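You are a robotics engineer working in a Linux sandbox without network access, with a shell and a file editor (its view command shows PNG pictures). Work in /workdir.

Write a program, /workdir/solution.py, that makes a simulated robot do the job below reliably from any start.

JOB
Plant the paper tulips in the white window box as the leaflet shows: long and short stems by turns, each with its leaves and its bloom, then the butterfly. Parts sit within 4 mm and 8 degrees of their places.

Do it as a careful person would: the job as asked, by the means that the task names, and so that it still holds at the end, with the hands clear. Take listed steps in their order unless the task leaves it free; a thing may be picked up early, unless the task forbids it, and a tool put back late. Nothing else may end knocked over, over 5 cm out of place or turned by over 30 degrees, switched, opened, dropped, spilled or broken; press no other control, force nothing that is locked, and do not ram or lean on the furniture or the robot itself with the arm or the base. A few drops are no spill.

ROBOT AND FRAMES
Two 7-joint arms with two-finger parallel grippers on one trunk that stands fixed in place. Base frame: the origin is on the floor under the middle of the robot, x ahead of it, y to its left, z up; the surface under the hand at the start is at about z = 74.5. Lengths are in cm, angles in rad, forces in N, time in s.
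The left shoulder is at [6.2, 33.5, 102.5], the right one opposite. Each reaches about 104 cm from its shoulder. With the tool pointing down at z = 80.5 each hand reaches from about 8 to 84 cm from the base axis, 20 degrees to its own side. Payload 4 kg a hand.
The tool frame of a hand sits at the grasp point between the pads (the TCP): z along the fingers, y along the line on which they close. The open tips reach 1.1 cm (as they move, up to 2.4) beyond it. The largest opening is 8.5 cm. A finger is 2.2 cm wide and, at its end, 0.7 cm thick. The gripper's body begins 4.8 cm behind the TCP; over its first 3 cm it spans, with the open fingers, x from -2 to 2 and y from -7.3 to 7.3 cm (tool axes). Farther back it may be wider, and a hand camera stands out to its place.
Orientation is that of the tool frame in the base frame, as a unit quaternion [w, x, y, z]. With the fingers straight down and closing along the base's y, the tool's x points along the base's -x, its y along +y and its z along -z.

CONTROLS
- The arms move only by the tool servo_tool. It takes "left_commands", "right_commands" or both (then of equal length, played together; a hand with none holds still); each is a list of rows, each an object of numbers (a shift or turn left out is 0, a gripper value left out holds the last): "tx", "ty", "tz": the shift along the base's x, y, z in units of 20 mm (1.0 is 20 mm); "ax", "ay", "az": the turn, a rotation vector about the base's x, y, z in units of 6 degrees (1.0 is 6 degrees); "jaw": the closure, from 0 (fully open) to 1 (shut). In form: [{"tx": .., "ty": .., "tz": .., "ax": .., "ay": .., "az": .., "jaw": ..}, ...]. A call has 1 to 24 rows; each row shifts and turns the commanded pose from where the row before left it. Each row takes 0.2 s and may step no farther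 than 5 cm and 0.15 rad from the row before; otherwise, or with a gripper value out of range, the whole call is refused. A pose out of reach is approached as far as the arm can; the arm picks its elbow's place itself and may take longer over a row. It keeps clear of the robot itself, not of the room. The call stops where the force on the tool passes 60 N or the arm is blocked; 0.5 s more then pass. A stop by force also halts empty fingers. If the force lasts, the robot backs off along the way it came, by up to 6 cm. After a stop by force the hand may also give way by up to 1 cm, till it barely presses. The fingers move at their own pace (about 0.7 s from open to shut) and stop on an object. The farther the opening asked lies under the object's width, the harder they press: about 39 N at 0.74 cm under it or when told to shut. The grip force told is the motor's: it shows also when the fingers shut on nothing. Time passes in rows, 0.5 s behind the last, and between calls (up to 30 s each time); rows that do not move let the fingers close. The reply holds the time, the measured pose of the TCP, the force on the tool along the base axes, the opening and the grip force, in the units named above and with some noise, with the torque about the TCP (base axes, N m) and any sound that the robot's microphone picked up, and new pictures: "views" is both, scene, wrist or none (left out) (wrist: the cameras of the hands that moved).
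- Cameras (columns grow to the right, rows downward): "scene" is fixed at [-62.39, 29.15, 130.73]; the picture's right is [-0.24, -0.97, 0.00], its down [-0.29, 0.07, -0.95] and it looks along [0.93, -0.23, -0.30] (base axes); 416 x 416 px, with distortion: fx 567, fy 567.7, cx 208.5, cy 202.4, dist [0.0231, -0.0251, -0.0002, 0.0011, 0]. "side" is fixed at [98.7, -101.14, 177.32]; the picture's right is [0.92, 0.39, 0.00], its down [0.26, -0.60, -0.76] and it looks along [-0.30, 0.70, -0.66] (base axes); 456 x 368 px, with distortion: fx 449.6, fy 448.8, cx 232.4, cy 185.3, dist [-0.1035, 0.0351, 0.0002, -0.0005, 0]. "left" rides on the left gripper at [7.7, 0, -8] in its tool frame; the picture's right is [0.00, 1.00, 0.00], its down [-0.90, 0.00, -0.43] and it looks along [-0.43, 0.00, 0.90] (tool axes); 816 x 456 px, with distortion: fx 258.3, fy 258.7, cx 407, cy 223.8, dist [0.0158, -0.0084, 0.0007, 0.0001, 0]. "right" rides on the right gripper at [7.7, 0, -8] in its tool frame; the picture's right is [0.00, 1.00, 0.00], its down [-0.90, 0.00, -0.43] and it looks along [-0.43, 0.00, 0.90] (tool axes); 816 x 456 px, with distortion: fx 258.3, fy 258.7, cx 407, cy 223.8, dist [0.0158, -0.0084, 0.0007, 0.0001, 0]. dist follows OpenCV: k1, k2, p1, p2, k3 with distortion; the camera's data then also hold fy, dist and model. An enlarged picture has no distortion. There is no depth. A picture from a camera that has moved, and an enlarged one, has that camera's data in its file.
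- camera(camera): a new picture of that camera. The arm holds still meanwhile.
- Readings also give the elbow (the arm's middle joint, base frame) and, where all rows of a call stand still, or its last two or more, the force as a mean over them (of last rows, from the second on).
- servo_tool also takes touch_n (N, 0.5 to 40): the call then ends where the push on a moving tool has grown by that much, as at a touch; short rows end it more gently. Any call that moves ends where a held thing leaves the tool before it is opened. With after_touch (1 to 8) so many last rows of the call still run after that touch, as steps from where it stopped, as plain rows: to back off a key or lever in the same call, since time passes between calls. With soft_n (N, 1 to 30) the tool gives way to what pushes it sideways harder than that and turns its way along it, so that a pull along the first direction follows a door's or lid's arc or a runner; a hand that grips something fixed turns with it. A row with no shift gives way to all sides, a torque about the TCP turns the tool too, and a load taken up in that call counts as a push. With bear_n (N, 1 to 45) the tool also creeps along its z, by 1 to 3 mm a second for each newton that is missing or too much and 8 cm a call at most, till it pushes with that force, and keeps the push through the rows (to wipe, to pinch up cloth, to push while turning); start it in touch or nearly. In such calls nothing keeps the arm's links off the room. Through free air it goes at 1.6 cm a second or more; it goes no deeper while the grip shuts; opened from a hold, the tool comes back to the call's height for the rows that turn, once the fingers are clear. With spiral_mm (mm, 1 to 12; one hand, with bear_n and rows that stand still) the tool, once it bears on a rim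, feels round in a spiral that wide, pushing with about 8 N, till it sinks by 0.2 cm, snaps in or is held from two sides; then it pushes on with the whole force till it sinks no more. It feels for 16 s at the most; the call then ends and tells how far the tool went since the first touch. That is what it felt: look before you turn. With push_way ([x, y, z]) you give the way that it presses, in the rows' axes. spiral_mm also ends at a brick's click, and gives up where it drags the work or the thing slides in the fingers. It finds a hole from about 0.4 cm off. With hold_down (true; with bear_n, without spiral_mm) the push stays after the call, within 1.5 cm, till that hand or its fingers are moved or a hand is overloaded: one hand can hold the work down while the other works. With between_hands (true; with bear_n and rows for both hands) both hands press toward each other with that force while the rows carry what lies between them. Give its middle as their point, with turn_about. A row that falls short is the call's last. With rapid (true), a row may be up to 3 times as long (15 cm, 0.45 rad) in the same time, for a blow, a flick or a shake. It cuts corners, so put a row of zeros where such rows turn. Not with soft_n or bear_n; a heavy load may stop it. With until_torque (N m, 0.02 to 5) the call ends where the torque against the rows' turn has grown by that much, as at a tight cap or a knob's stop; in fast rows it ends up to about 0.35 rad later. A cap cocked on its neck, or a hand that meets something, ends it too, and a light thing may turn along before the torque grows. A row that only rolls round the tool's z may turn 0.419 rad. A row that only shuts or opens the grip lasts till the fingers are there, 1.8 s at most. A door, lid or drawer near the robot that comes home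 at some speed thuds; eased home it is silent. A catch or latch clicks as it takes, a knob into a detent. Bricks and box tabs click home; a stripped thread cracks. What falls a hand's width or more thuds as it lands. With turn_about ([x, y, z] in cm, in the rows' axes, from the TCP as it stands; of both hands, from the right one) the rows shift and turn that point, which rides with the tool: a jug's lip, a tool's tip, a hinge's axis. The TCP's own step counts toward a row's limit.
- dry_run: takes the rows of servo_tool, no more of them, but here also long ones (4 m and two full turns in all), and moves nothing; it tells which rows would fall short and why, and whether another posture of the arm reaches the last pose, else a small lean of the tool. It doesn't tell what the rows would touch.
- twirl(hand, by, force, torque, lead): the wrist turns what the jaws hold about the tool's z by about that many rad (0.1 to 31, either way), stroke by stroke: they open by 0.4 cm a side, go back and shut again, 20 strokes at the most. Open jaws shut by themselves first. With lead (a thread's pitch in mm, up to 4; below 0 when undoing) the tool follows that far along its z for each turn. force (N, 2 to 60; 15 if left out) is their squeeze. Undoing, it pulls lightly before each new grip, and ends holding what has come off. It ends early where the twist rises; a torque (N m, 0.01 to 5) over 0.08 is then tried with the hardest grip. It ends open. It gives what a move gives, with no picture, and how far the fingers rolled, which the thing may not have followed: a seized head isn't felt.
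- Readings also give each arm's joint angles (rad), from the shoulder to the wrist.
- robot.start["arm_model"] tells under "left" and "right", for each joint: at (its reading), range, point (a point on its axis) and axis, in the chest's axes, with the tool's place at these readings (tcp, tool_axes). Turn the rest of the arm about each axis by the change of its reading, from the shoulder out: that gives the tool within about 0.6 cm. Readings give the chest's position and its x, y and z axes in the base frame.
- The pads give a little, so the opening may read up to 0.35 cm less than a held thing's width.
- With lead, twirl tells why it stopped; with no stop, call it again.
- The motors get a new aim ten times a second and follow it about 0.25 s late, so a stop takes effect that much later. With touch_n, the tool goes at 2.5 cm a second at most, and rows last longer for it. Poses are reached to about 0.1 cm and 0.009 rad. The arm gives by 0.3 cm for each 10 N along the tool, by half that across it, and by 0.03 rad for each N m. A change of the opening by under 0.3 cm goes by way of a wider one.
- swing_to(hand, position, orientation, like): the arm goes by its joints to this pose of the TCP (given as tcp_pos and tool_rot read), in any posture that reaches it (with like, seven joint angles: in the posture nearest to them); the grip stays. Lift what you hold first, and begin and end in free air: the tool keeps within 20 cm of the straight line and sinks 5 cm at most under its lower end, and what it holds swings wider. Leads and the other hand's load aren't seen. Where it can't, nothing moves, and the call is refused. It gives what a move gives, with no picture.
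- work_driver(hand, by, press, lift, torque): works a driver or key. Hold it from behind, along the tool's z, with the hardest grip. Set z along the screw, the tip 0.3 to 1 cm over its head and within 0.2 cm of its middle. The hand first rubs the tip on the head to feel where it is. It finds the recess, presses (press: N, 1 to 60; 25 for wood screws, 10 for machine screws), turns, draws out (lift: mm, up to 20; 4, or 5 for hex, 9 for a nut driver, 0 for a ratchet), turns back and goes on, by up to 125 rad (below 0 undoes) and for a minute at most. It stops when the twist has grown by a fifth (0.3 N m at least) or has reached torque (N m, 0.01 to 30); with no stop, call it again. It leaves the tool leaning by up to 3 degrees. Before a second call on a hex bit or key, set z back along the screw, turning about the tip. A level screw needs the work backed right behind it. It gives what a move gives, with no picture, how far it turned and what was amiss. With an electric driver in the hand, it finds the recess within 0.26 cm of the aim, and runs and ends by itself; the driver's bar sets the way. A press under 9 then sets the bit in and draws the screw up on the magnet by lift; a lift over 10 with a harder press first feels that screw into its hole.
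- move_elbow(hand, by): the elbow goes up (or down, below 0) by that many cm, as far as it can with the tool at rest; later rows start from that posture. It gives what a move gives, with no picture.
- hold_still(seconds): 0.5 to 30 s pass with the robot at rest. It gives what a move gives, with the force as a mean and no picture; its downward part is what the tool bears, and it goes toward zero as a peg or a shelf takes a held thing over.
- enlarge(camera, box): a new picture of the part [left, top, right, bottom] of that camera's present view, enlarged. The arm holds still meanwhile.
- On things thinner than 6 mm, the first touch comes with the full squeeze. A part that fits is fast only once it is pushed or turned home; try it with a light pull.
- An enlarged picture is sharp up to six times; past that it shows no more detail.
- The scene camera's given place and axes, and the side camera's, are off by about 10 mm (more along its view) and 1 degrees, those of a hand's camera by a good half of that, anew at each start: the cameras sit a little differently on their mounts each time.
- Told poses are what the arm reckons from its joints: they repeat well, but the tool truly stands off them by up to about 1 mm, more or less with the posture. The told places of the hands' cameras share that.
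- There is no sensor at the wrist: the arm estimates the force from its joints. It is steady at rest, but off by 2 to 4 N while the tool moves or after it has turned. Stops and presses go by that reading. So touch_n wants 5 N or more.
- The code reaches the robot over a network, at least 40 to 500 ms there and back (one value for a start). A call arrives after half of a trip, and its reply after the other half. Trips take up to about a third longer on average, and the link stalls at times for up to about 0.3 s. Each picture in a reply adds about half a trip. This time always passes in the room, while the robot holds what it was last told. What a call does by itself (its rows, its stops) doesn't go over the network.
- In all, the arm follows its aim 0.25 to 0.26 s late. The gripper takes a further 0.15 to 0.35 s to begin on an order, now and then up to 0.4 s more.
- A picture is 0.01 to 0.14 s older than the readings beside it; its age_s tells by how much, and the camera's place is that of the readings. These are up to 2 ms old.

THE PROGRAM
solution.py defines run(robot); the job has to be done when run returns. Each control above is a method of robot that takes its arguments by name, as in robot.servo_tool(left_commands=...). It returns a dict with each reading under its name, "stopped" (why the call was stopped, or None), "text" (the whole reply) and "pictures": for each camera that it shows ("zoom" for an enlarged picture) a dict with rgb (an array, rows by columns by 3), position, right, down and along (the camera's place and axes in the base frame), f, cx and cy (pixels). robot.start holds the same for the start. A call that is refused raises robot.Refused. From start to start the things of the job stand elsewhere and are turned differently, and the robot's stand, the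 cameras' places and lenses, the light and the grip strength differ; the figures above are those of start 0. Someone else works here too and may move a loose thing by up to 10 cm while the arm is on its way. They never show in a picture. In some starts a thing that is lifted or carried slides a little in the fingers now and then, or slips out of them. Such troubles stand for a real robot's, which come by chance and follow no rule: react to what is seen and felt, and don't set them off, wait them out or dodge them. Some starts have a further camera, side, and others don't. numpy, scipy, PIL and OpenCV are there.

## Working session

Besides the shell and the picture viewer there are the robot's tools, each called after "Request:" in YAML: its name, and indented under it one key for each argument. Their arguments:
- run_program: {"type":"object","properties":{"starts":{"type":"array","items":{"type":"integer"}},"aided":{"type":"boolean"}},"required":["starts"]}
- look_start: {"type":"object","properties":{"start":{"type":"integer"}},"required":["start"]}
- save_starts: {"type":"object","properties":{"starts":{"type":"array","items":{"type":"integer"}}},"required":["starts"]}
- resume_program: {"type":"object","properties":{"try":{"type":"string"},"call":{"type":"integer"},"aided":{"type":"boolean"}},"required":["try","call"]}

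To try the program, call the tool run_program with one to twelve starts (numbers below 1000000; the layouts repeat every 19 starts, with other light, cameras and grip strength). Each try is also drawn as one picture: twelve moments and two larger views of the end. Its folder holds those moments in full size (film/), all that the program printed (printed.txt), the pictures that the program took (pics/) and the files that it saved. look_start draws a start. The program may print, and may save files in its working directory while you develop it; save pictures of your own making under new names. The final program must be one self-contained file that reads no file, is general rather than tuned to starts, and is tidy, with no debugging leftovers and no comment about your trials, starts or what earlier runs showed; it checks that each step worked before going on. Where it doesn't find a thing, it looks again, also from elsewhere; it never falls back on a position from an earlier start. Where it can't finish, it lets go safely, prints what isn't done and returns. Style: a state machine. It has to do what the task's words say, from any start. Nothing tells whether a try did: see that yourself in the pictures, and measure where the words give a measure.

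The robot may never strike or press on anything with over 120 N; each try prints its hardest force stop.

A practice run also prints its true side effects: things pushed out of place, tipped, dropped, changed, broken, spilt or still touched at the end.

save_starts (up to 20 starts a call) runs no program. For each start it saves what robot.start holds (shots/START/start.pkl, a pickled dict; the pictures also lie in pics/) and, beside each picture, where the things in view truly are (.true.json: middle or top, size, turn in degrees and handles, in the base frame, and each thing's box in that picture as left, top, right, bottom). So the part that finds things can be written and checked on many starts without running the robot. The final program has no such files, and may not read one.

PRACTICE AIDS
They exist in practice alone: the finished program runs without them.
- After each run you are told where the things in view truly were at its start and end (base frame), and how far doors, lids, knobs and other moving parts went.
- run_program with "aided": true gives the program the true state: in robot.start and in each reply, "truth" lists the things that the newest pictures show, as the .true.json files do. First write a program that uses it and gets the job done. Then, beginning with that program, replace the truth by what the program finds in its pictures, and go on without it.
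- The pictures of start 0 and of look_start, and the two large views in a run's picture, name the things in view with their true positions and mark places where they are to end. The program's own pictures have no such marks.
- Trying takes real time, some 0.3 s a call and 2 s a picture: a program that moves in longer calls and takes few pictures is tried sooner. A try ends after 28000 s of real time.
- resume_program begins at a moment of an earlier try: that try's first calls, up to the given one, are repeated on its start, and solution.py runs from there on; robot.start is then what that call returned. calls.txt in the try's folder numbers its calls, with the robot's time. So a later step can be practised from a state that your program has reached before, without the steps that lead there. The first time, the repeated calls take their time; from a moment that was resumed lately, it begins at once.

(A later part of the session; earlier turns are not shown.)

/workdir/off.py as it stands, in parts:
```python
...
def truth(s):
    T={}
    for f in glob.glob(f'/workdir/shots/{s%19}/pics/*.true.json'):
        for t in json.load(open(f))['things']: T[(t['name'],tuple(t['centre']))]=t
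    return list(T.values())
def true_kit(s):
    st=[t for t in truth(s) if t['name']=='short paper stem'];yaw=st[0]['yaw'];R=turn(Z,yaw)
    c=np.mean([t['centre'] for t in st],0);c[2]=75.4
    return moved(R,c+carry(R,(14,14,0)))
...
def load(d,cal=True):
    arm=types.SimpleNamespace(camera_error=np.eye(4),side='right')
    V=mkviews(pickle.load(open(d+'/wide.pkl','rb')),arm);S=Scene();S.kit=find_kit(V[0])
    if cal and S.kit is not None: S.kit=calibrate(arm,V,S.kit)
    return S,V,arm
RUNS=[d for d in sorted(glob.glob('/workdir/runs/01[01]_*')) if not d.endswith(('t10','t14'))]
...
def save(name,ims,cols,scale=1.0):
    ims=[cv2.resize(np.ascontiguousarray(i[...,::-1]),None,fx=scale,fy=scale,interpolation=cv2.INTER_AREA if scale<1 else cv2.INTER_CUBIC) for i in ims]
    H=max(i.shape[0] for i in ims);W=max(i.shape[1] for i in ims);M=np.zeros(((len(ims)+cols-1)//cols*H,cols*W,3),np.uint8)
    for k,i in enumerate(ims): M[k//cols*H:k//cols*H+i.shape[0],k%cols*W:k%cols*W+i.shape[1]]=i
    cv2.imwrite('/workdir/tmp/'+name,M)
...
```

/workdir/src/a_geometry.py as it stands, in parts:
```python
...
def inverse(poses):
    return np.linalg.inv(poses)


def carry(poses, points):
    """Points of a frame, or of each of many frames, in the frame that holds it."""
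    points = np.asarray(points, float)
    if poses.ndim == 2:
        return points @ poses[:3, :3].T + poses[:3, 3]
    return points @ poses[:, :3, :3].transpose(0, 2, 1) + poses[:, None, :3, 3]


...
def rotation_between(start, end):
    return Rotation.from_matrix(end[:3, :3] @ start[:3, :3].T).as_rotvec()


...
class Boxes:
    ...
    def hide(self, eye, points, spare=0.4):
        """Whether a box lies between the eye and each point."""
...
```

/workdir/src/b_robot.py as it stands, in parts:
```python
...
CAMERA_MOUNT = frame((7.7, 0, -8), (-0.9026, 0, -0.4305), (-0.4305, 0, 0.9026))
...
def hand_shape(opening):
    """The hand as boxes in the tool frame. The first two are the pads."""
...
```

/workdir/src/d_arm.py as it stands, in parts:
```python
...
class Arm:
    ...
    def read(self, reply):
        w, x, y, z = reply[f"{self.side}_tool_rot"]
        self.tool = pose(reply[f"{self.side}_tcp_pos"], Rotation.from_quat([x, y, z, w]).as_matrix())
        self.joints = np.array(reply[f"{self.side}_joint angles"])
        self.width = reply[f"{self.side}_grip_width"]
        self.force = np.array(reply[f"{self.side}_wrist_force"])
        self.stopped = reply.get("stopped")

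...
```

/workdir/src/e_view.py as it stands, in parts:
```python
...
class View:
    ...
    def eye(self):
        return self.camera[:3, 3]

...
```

```bash
cd /workdir && cat tmp/all.txt | head -120; ls runs runs/011_start1 runs/007*
```

```text
== 0 [50.66, 42.52, 102.17] [45.31, -7.72, 106.64] [-0.001, -0.001, 1.0, 0.0] [0.0, 0.0, 1.0, 0.0] [0.01, -0.01, 102.48] {'scene': ((416, 416, 3), 567.0), 'right': ((456, 816, 3), 258.3), 'left': ((456, 816, 3), 258.3), 'side': ((368, 456, 3), 449.6)}
    blue butterfly pick [50.4, 24.4, 75.9] [5.0, 1.7, 11.8] 130.0 85 
    long paper stem [42.6, 10.8, 83.4] [1.0, 1.0, 16.0] -45.0 0 
    long paper stem [46.1, 14.3, 83.4] [1.0, 1.0, 16.0] -45.0 0 
    long paper stem [49.7, 17.9, 83.4] [1.0, 1.0, 16.0] -45.0 0 
    orange paper tulip [57.1, -18.8, 77.9] [3.7, 3.7, 5.0] 157.0 0 
    paper leaf pair [74.5, -24.9, 78.9] [2.6, 7.0, 7.0] 61.0 0 
    paper leaf pair [81.0, -33.6, 78.9] [2.6, 7.0, 7.0] -104.0 0 
    paper leaf pair [89.6, -28.6, 78.9] [2.6, 7.0, 7.0] 47.0 0 
    paper leaf pair [94.5, -24.5, 78.9] [2.6, 7.0, 7.0] 52.0 0 
    paper leaf pair [96.7, -11.0, 78.9] [2.6, 7.0, 7.0] -75.0 0 
    pink paper tulip [69.6, -28.4, 77.9] [3.7, 3.7, 5.0] -28.0 0 
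    purple paper tulip [50.0, -17.5, 77.9] [3.7, 3.7, 5.0] 146.0 0 
    red paper tulip [67.1, -20.4, 77.9] [3.7, 3.7, 5.0] 24.0 0 
    short paper stem [35.5, 3.7, 81.9] [1.0, 1.0, 13.0] -45.0 0 
    short paper stem [39.1, 7.2, 81.9] [1.0, 1.0, 13.0] -45.0 0 
    yellow paper tulip [46.5, -10.5, 77.9] [3.7, 3.7, 5.0] -154.0 0 
== 1 [44.01, 31.98, 104.83] [37.45, -3.52, 108.86] [0.001, -0.001, 1.0, 0.0] [0.0, 0.0, 1.0, 0.0] [0.01, 0.0, 102.49] {'scene': ((416, 416, 3), 504.9), 'right': ((456, 816, 3), 258.3), 'left': ((456, 816, 3), 258.3), 'side': ((368, 456, 3), 332.7)}
    blue butterfly pick [72.1, 7.2, 75.9] [5.0, 1.7, 11.8] -158.0 85 
    long paper stem [46.1, 14.3, 83.4] [1.0, 1.0, 16.0] -45.0 0 
    long paper stem [49.7, 17.9, 83.4] [1.0, 1.0, 16.0] -45.0 0 
    long paper stem [53.2, 21.4, 83.4] [1.0, 1.0, 16.0] -45.0 0 
    orange paper tulip [57.9, -14.2, 77.9] [3.7, 3.7, 5.0] 161.0 0 
    paper leaf pair [76.4, -22.6, 78.9] [2.6, 7.0, 7.0] 120.0 0 
    paper leaf pair [78.3, 1.3, 78.9] [2.6, 7.0, 7.0] -131.0 0 
    paper leaf pair [86.3, -17.5, 78.9] [2.6, 7.0, 7.0] 149.0 0 
    paper leaf pair [91.3, -28.8, 78.9] [2.6, 7.0, 7.0] 164.0 0 
    paper leaf pair [99.8, -7.2, 78.9] [2.6, 7.0, 7.0] 172.0 0 
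    pink paper tulip [61.5, -21.4, 77.9] [3.7, 3.7, 5.0] 99.0 0 
    purple paper tulip [55.0, 0.6, 77.9] [3.7, 3.7, 5.0] -87.0 0 
    red paper tulip [64.5, -16.1, 77.9] [3.7, 3.7, 5.0] -45.0 0 
    short paper stem [39.1, 7.2, 81.9] [1.0, 1.0, 13.0] -45.0 0 
    short paper stem [42.6, 10.8, 81.9] [1.0, 1.0, 13.0] -45.0 0 
    yellow paper tulip [44.5, 1.6, 77.9] [3.7, 3.7, 5.0] 143.0 0 
== 2 [40.19, 47.06, 111.75] [37.34, -4.26, 105.73] [0.0, 0.0, 1.0, 0.0] [-0.001, 0.001, 1.0, 0.001] [0.0, 0.0, 102.48] {'scene': ((416, 416, 3), 381.1), 'right': ((456, 816, 3), 258.3), 'left': ((456, 816, 3), 258.3), 'side': ((368, 456, 3), 449.6)}
    blue butterfly pick [52.6, 36.5, 75.8] [5.0, 1.7, 11.8] -123.0 86 
    long paper stem [42.6, 17.9, 83.4] [1.0, 1.0, 16.0] -45.0 0 
    long paper stem [46.1, 21.4, 83.4] [1.0, 1.0, 16.0] -45.0 0 
    long paper stem [49.7, 24.9, 83.4] [1.0, 1.0, 16.0] -45.0 0 
    orange paper tulip [62.7, -8.3, 77.9] [3.7, 3.7, 5.0] 29.0 0 
    paper leaf pair [73.3, -29.7, 78.9] [2.6, 7.0, 7.0] 47.0 0 
    paper leaf pair [73.3, -16.3, 78.9] [2.6, 7.0, 7.0] 67.0 0 
    paper leaf pair [84.1, -31.7, 78.0] [2.6, 7.0, 7.0] -46.0 0 
    paper leaf pair [90.7, -22.6, 78.9] [2.6, 7.0, 7.0] 69.0 0 
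    paper leaf pair [91.8, -13.0, 78.9] [2.6, 7.0, 7.0] -62.0 0 
    pink paper tulip [67.2, -22.8, 77.9] [3.7, 3.7, 5.0] -83.0 0 
    purple paper tulip [49.3, -4.9, 77.9] [3.7, 3.7, 5.0] -68.0 0 
    red paper tulip [58.5, -16.2, 77.9] [3.7, 3.7, 5.0] -176.0 0 
    short paper stem [35.5, 10.8, 81.9] [1.0, 1.0, 13.0] -45.0 0 
    short paper stem [39.1, 14.3, 81.9] [1.0, 1.0, 13.0] -45.0 0 
    yellow paper tulip [53.1, 5.0, 77.9] [3.7, 3.7, 5.0] -73.0 0 
== 3 [48.02, 25.43, 103.96] [44.16, -12.79, 103.9] [0.0, 0.0, 1.0, 0.0] [0.0, 0.0, 1.0, 0.0] [0.01, -0.0, 102.48] {'scene': ((416, 416, 3), 484.4), 'right': ((456, 816, 3), 258.3), 'left': ((456, 816, 3), 258.3), 'side': ((368, 456, 3), 336.6)}
    blue butterfly pick [56.4, 16.5, 75.9] [5.0, 1.7, 11.8] 94.0 85 
    long paper stem [57.8, 12.5, 83.4] [1.0, 1.0, 16.0] -90.0 0 
    long paper stem [62.7, 12.5, 83.4] [1.0, 1.0, 16.0] -90.0 0 
    long paper stem [67.7, 12.5, 83.4] [1.0, 1.0, 16.0] -90.0 0 
    orange paper tulip [54.9, -14.9, 77.9] [3.7, 3.7, 5.0] -166.0 0 
    paper leaf pair [42.5, -49.0, 78.9] [2.6, 7.0, 7.0] -167.0 0 
    paper leaf pair [42.9, -17.1, 78.9] [2.6, 7.0, 7.0] 20.0 0 
    paper leaf pair [56.7, -41.0, 78.9] [2.6, 7.0, 7.0] -178.0 0 
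    paper leaf pair [64.8, -35.4, 78.9] [2.6, 7.0, 7.0] 101.0 0 
    paper leaf pair [68.5, -47.2, 78.9] [2.6, 7.0, 7.0] -19.0 0 
    pink paper tulip [43.5, -30.1, 77.9] [3.7, 3.7, 5.0] -76.0 0 
    purple paper tulip [52.5, -7.6, 77.9] [3.7, 3.7, 5.0] 134.0 0 
    red paper tulip [53.3, -23.1, 77.9] [3.7, 3.7, 5.0] -71.0 0 
    short paper stem [47.7, 12.5, 81.9] [1.0, 1.0, 13.0] -90.0 0 
    short paper stem [52.7, 12.5, 81.9] [1.0, 1.0, 13.0] -90.0 0 
    yellow paper tulip [54.6, 3.8, 77.9] [3.7, 3.7, 5.0] 155.0 0 
== 4 [48.77, 24.06, 106.56] [51.47, -17.47, 103.18] [0.001, -0.001, 1.0, 0.0] [0.0, 0.0, 1.0, 0.0] [-0.0, 0.01, 102.49] {'scene': ((416, 416, 3), 377.5), 'right': ((456, 816, 3), 258.3), 'left': ((456, 816, 3), 258.3), 'side': ((368, 456, 3), 449.6)}
    blue butterfly pick [63.8, 20.5, 76.0] [5.0, 1.7, 11.8] -124.0 87 
    long paper stem [46.1, 7.2, 83.4] [1.0, 1.0, 16.0] -45.0 0 
    long paper stem [49.7, 10.8, 83.4] [1.0, 1.0, 16.0] -45.0 0 
    long paper stem [53.2, 14.3, 83.4] [1.0, 1.0, 16.0] -45.0 0 
    orange paper tulip [55.2, -20.7, 77.9] [3.7, 3.7, 5.0] 12.0 0 
    paper leaf pair [74.3, -30.2, 78.9] [2.6, 7.0, 7.0] 138.0 0 
    paper leaf pair [85.8, -43.8, 78.0] [2.6, 7.0, 7.0] 47.0 0 
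    paper leaf pair [91.5, -36.3, 78.9] [2.6, 7.0, 7.0] 97.0 0 
    paper leaf pair [91.8, -19.8, 78.9] [2.6, 7.0, 7.0] 27.0 0 
    paper leaf pair [104.7, -20.8, 78.9] [2.6, 7.0, 7.0] -52.0 0 
    pink paper tulip [73.9, -22.8, 77.9] [3.7, 3.7, 5.0] -162.0 0 
    purple paper tulip [56.4, -9.8, 77.9] [3.7, 3.7, 5.0] 74.0 0 
    red paper tulip [64.8, -15.6, 77.9] [3.7, 3.7, 5.0] 86.0 0 
    short paper stem [39.1, 0.2, 81.9] [1.0, 1.0, 13.0] -45.0 0 
    short paper stem [42.6, 3.7, 81.9] [1.0, 1.0, 13.0] -45.0 0 
    yellow paper tulip [45.0, -12.0, 77.9] [3.7, 3.7, 5.0] 43.0 0 
== 5 [46.3, 28.5, 107.22] [45.02, -9.33, 105.77] [0.001, 0.0, 1.0, 0.0] [0.0, 0.0, 1.0, 0.0] [0.01, 0.01, 102.48] {'scene': ((416, 416, 3), 388.0), 'right': ((456, 816, 3), 258.3), 'left': ((456, 816, 3), 258.3), 'side': ((368, 456, 3), 449.6)}
    blue butterfly pick [42.7, 11.1, 75.9] [5.0, 1.7, 11.8] -50.0 85 
    long paper stem [46.1, 7.2, 83.4] [1.0, 1.0, 16.0] -45.0 0 
    long paper stem [49.7, 10.8, 83.4] [1.0, 1.0, 16.0] -45.0 0 
    long paper stem [53.2, 14.3, 83.4] [1.0, 1.0, 16.0] -45.0 0 
    orange paper tulip [55.4, -22.3, 77.9] [3.7, 3.7, 5.0] 149.0 0 
    paper leaf pair [70.9, -19.9, 78.9] [2.6, 7.0, 7.0] -134.0 0 
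    paper leaf pair [73.0, -34.1, 78.9] [2.6, 7.0, 7.0] -42.0 0 
    paper leaf pair [79.3, -37.1, 78.9] [2.6, 7.0, 7.0] 128.0 0 
    paper leaf pair [90.2, -31.3, 78.9] [2.6, 7.0, 7.0] 166.0 0 
    paper leaf pair [102.5, -19.5, 78.9] [2.6, 7.0, 7.0] 82.0 0 
    pink paper tulip [65.8, -32.7, 77.9] [3.7, 3.7, 5.0] 24.0 0 
    purple paper tulip [57.0, -12.2, 77.9] [3.7, 3.7, 5.0] 0.0 0 
    red paper tulip [64.5, -23.2, 77.9] [3.7, 3.7, 5.0] -45.0 0 
    short paper stem [39.1, 0.2, 81.9] [1.0, 1.0, 13.0] -45.0 0 
    short paper stem [42.6, 3.7, 81.9] [1.0, 1.0, 13.0] -45.0 0 
    yellow paper tulip [43.1, -6.9, 77.9] [3.7, 3.7, 5.0] -82.0 0 
== 6 [44.53, 31.1, 106.86] [51.4, -17.63, 101.22] [0.001, 0.0, 1.0, 0.0] [0.0, 0.001, 1.0, 0.001] [0.01, -0.01, 102.47] {'scene': ((416, 416, 3), 388.6), 'right': ((456, 816, 3), 258.3), 'left': ((456, 816, 3), 258.3), 'side': ((368, 456, 3), 323.5)}
    blue butterfly pick [42.9, 11.6, 75.9] [5.0, 1.7, 11.8] 125.0 85 
    long paper stem [46.1, 7.2, 83.4] [1.0, 1.0, 16.0] -45.0 0 
    long paper stem [49.7, 10.8, 83.4] [1.0, 1.0, 16.0] -45.0 0 
    long paper stem [53.2, 14.3, 83.4] [1.0, 1.0, 16.0] -45.0 0 
    orange paper tulip [56.5, -23.3, 77.9] [3.7, 3.7, 5.0] 156.0 0 
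    paper leaf pair [63.5, -14.4, 78.9] [2.6, 7.0, 7.0] 21.0 0 
    paper leaf pair [73.4, -41.0, 78.9] [2.6, 7.0, 7.0] 55.0 0 
    paper leaf pair [75.4, -28.9, 78.9] [2.6, 7.0, 7.0] 164.0 0 
    paper leaf pair [82.6, -47.4, 78.0] [2.6, 7.0, 7.0] -38.0 0 
    paper leaf pair [88.1, -37.9, 78.9] [2.6, 7.0, 7.0] 26.0 0 
    pink paper tulip [70.0, -33.7, 77.9] [3.7, 3.7, 5.0] -63.0 0 
    purple paper tulip [56.0, -6.9, 77.9] [3.7, 3.7, 5.0] -27.0 0 
    red paper tulip [68.0, -23.5, 77.9] [3.7, 3.7, 5.0] -87.0 0 
    short paper stem [39.1, 0.2, 81.9] [1.0, 1.0, 13.0] -45.0 0 
    short paper stem [42.6, 3.7, 81.9] [1.0, 1.0, 13.0] -45.0 0 
    yellow paper tulip [46.5, -8.1, 77.9] [3.7, 3.7, 5.0] 110.0 0 
== 7 [51.89, 16.37, 101.12] [50.45, -20.32, 101.13] [0.001, 0.0, 1.0, 0.001] [0.001, 0.0, 1.0, 0.0] [0.0, 0.01, 102.48] {'scene': ((416, 416, 3), 389.3), 'right': ((456, 816, 3), 258.3), 'left': ((456, 816, 3), 258.3), 'side': ((368, 456, 3), 449.6)}
runs:
002_start9
003_start9
004_start9
005_start9
006_start9
007_start9
008_start0
008_start9
009_start9
010_start0
010_start3
011_start1
011_start10
011_start13
011_start14
011_start16
011_start17
011_start2
011_start7
011_start8
011_start9

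runs/007_start9:
calls.txt
film
film.png
log.pkl
pics
printed.txt
solution.py

runs/011_start1:
calls.txt
film
film.png
pics
printed.txt
solution.py
wide.pkl
zoom.pkl
```

View /workdir/start0/pics/000_side.png

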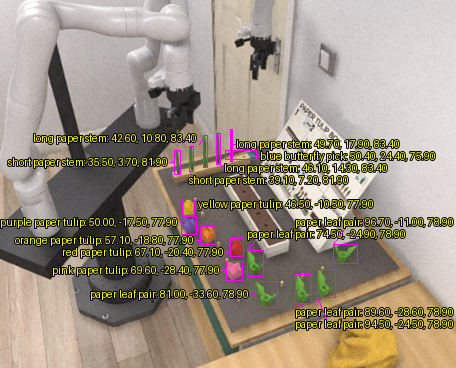

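```bash
cd /workdir && cat > t1.py <<'E'
exec(open('off.py').read())
S,V,arm=load('runs/011_start13')
save('a.png',[v.rgb for v in V[:8]],2,0.95)
E
python t1.py
```

```text
(no output)
```

View /workdir/tmp/a.png

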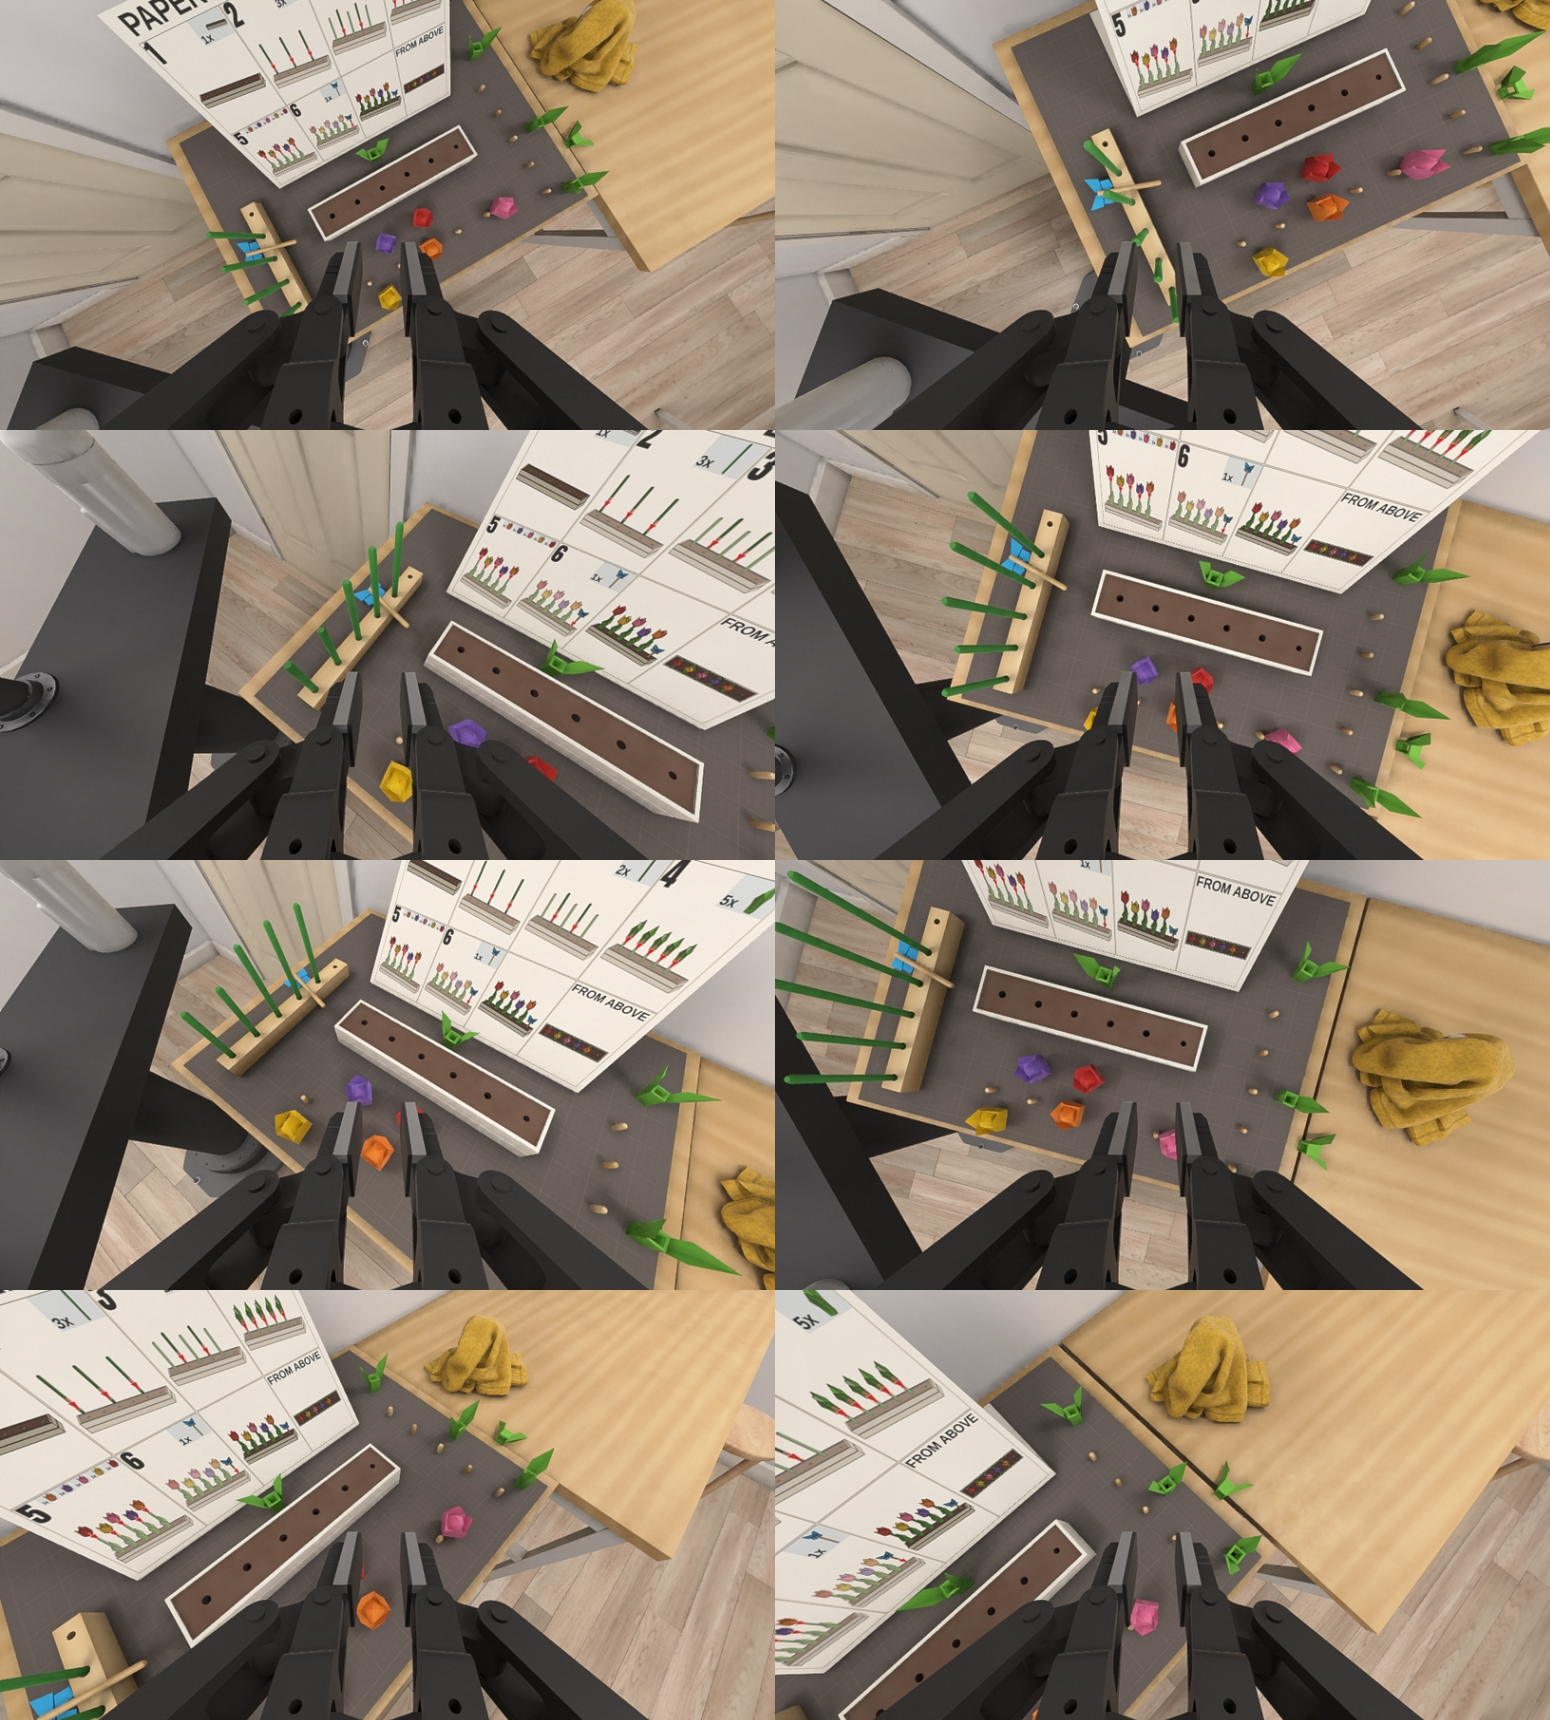

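```bash
cd /workdir && cat > t1.py <<'E'
exec(open('off.py').read())
for s in range(19):
    K=true_kit(s);Ki=inverse(K)
    print(s,'kit',K[:2,3],round(np.degrees(np.arctan2(K[1,0],K[0,0]))),end=' | ')
    for t in truth(s):
        if 'leaf' in t['name'] or 'butter' in t['name']:
            c=carry(Ki,t['centre']);print(t['name'].split()[1][0],'(%.0f,%.0f,%.1f)t%d'%(*c,t['tilt']),end=' ')
    print()
E
python t1.py
```

```text
0 kit [57.1   5.45] -45 | l (45,-11,3.5)t0 l (34,-9,3.5)t0 l (47,-1,3.5)t0 l (40,16,3.5)t0 l (48,5,3.5)t0 b (-18,9,0.5)t85 
1 kit [60.65  9.  ] -45 | l (33,-11,3.5)t0 l (48,-5,3.5)t0 l (18,7,3.5)t0 l (37,-1,3.5)t0 l (39,16,3.5)t0 b (9,7,0.5)t85 
2 kit [57.1  12.55] -45 | l (50,-12,2.6)t0 l (41,-18,3.5)t0 l (49,-1,3.5)t0 l (32,-9,3.5)t0 l (43,6,3.5)t0 b (-20,14,0.4)t86 
3 kit [64.2 -1.5] -90 | l (40,-8,3.5)t0 l (34,1,3.5)t0 l (48,-22,3.5)t0 l (16,-21,3.5)t0 l (46,4,3.5)t0 b (-18,-8,0.5)t85 
4 kit [60.65  1.95] -45 | l (32,-13,3.5)t0 l (50,-15,2.6)t0 l (37,7,3.5)t0 l (49,-5,3.5)t0 l (47,15,3.5)t0 b (-11,15,0.6)t87 
5 kit [60.65  1.95] -45 | l (41,-14,3.5)t0 l (34,-17,3.5)t0 l (44,-3,3.5)t0 l (45,14,3.5)t0 l (23,-8,3.5)t0 b (-19,-6,0.5)t85 
6 kit [60.65  1.95] -45 | l (39,-21,3.5)t0 l (48,-9,3.5)t0 l (32,-11,3.5)t0 l (50,-19,2.6)t0 l (14,-10,3.5)t0 b (-19,-6,0.5)t85 
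7 kit [64.15 -8.65] -45 | l (45,-20,3.5)t0 l (44,-9,3.5)t0 l (36,-19,3.5)t0 l (40,14,3.5)t0 l (49,10,3.5)t0 b (-22,0,0.1)t88 
8 kit [ 60.65 -12.2 ] -45 | l (35,-17,3.5)t0 l (24,7,3.5)t0 l (47,-1,3.5)t0 l (55,-19,-0.9)t107 l (45,16,3.5)t0 b (2,-21,0.3)t79 
9 kit [60.65 -5.15] -45 | l (38,-18,3.5)t0 l (55,-9,-0.9)t106 l (37,-5,3.5)t0 l (47,1,3.5)t0 l (48,11,3.5)t0 b (-21,12,0.2)t88 
10 kit [44.2 -1.5] -90 | l (55,-3,-0.9)t108 l (38,-12,3.5)t0 l (18,-21,3.5)t0 l (45,-18,3.5)t0 l (40,13,3.5)t0 b (-7,-3,0.5)t85 
11 kit [44.2 -1.5] -90 | l (35,-22,3.5)t0 l (36,-3,3.5)t0 l (45,-5,3.5)t0 l (43,17,3.5)t0 l (42,7,3.5)t0 b (10,-8,0.5)t85 
12 kit [60.65 16.1 ] -45 | l (41,-20,3.5)t0 l (48,-11,3.5)t0 l (45,-5,3.5)t0 l (37,19,3.5)t0 l (44,12,3.5)t0 b (-1,-9,0.5)t85 
13 kit [60.65 -5.15] -45 | l (46,-19,3.5)t0 l (55,-11,-0.9)t108 l (46,-4,3.5)t0 l (13,7,3.5)t0 l (44,17,3.5)t0 b (-14,1,2.7)t90 
14 kit [44.2 -1.5] -90 | l (14,-20,3.5)t0 l (47,-7,3.5)t0 l (37,-5,3.5)t0 l (48,3,3.5)t0 l (41,13,3.5)t0 b (3,-10,0.5)t85 
15 kit [57.1  12.55] -45 | l (25,-15,3.5)t0 l (37,-6,3.5)t0 l (17,8,3.5)t0 l (33,-14,3.5)t0 l (39,5,3.5)t0 b (-20,-4,0.5)t85 
16 kit [60.65 -5.15] -45 | l (49,-6,3.5)t0 l (40,-6,3.5)t0 l (44,18,3.5)t0 l (48,11,3.5)t0 l (17,-9,3.5)t0 b (-21,-16,0.3)t86 
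17 kit [60.65  1.95] -45 | l (46,-16,3.5)t0 l (43,-22,3.5)t0 l (45,-3,3.5)t0 l (36,6,3.5)t0 l (43,12,3.5)t0 b (-22,2,0.1)t88 
18 kit [44.2 -1.5] -90 | l (45,-20,3.5)t0 l (36,-11,3.5)t0 l (29,-10,3.5)t0 l (48,-10,3.5)t0 l (40,6,3.5)t0 b (8,-11,0.5)t85 
```

```bash
cd /workdir && cat > t1.py <<'E'
exec(open('off.py').read())
# hand overlay check + trim statistics
ims=[]
for d in RUNS[:10]:
    S,V,arm=load(d)
    D=np.array([np.r_[(v.told@inverse(CAMERA_MOUNT)-v.tool)[:3,3],np.degrees(rotation_between(v.tool,v.told@inverse(CAMERA_MOUNT)))] for v in V])
    print(d,D.mean(0),D.std(0),arm.camera_error[:3,3],np.degrees(rotation_between(np.eye(4),arm.camera_error)))
    if len(ims)<4:
        v=V[3];im=v.rgb.copy();H=hand_shape(round(v.opening,1))
        yy,xx=np.indices(im.shape[:2]);px=np.c_[xx.ravel(),yy.ravel()]
        rays=np.c_[(px-v.centre)/v.focal,np.ones(len(px))]*30
        cam=CAMERA_MOUNT@arm.camera_error
        m=H.hide(cam[:3,3],carry(cam,rays)).reshape(im.shape[:2]).astype(np.uint8)
        im[(cv2.dilate(m,np.ones((3,3)))-m)>0]=(255,0,255);ims.append(im[200:])
save('a.png',ims,2,1)
E
python t1.py
```

```text
/workdir/runs/010_start0 [ 0.    0.09  0.03 -0.01 -0.08  0.1 ] [0.03 0.05 0.02 0.11 0.06 0.08] [0.44 0.09 0.55] [-0.31 -0.22 -0.62]
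/workdir/runs/010_start3 [ 0.    0.06  0.02 -0.07 -0.01 -0.01] [0.01 0.02 0.02 0.05 0.06 0.06] [ 0.03 -0.14  0.74] [ 0.46  0.7  -0.28]
/workdir/runs/011_start1 [-0.09 -0.02 -0.01 -0.07 -0.04 -0.01] [0.02 0.03 0.04 0.07 0.08 0.08] [-0.25  0.28 -0.26] [ 0.2  -0.08  0.24]
/workdir/runs/011_start13 [-0.08  0.01  0.03 -0.    0.01  0.03] [0.03 0.04 0.04 0.05 0.07 0.06] [0.2  0.24 0.83] [ 0.33  0.54 -0.35]
/workdir/runs/011_start16 [ 0.03  0.06  0.01  0.   -0.09  0.02] [0.01 0.02 0.03 0.04 0.05 0.07] [0.02 0.05 0.21] [ 0.3   0.22 -0.73]
/workdir/runs/011_start17 [ 0.04 -0.04  0.01  0.03 -0.05 -0.11] [0.01 0.03 0.03 0.03 0.05 0.06] [ 0.46 -0.02 -0.04] [ 0.16 -0.07 -0.12]
/workdir/runs/011_start2 [-0.01  0.05  0.03 -0.03 -0.03 -0.03] [0.03 0.04 0.03 0.05 0.12 0.07] [ 0.52  0.34 -0.4 ] [ 0.57 -0.09  0.37]
/workdir/runs/011_start7 [ 0.07  0.06  0.02  0.06 -0.03  0.03] [0.02 0.04 0.05 0.03 0.06 0.06] [-0.15 -0.31  1.27] [0.69 0.33 0.51]
/workdir/runs/011_start8 [ 0.08  0.03  0.02 -0.04 -0.04 -0.  ] [0.02 0.02 0.03 0.08 0.09 0.05] [0.15 0.16 0.48] [-0.35  0.27  0.16]
/workdir/runs/011_start9 [ 0.06 -0.05  0.02 -0.01 -0.04  0.01] [0.03 0.03 0.04 0.09 0.1  0.07] [ 0.03 -0.08  0.51] [ 0.19 -0.69  0.15]
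```

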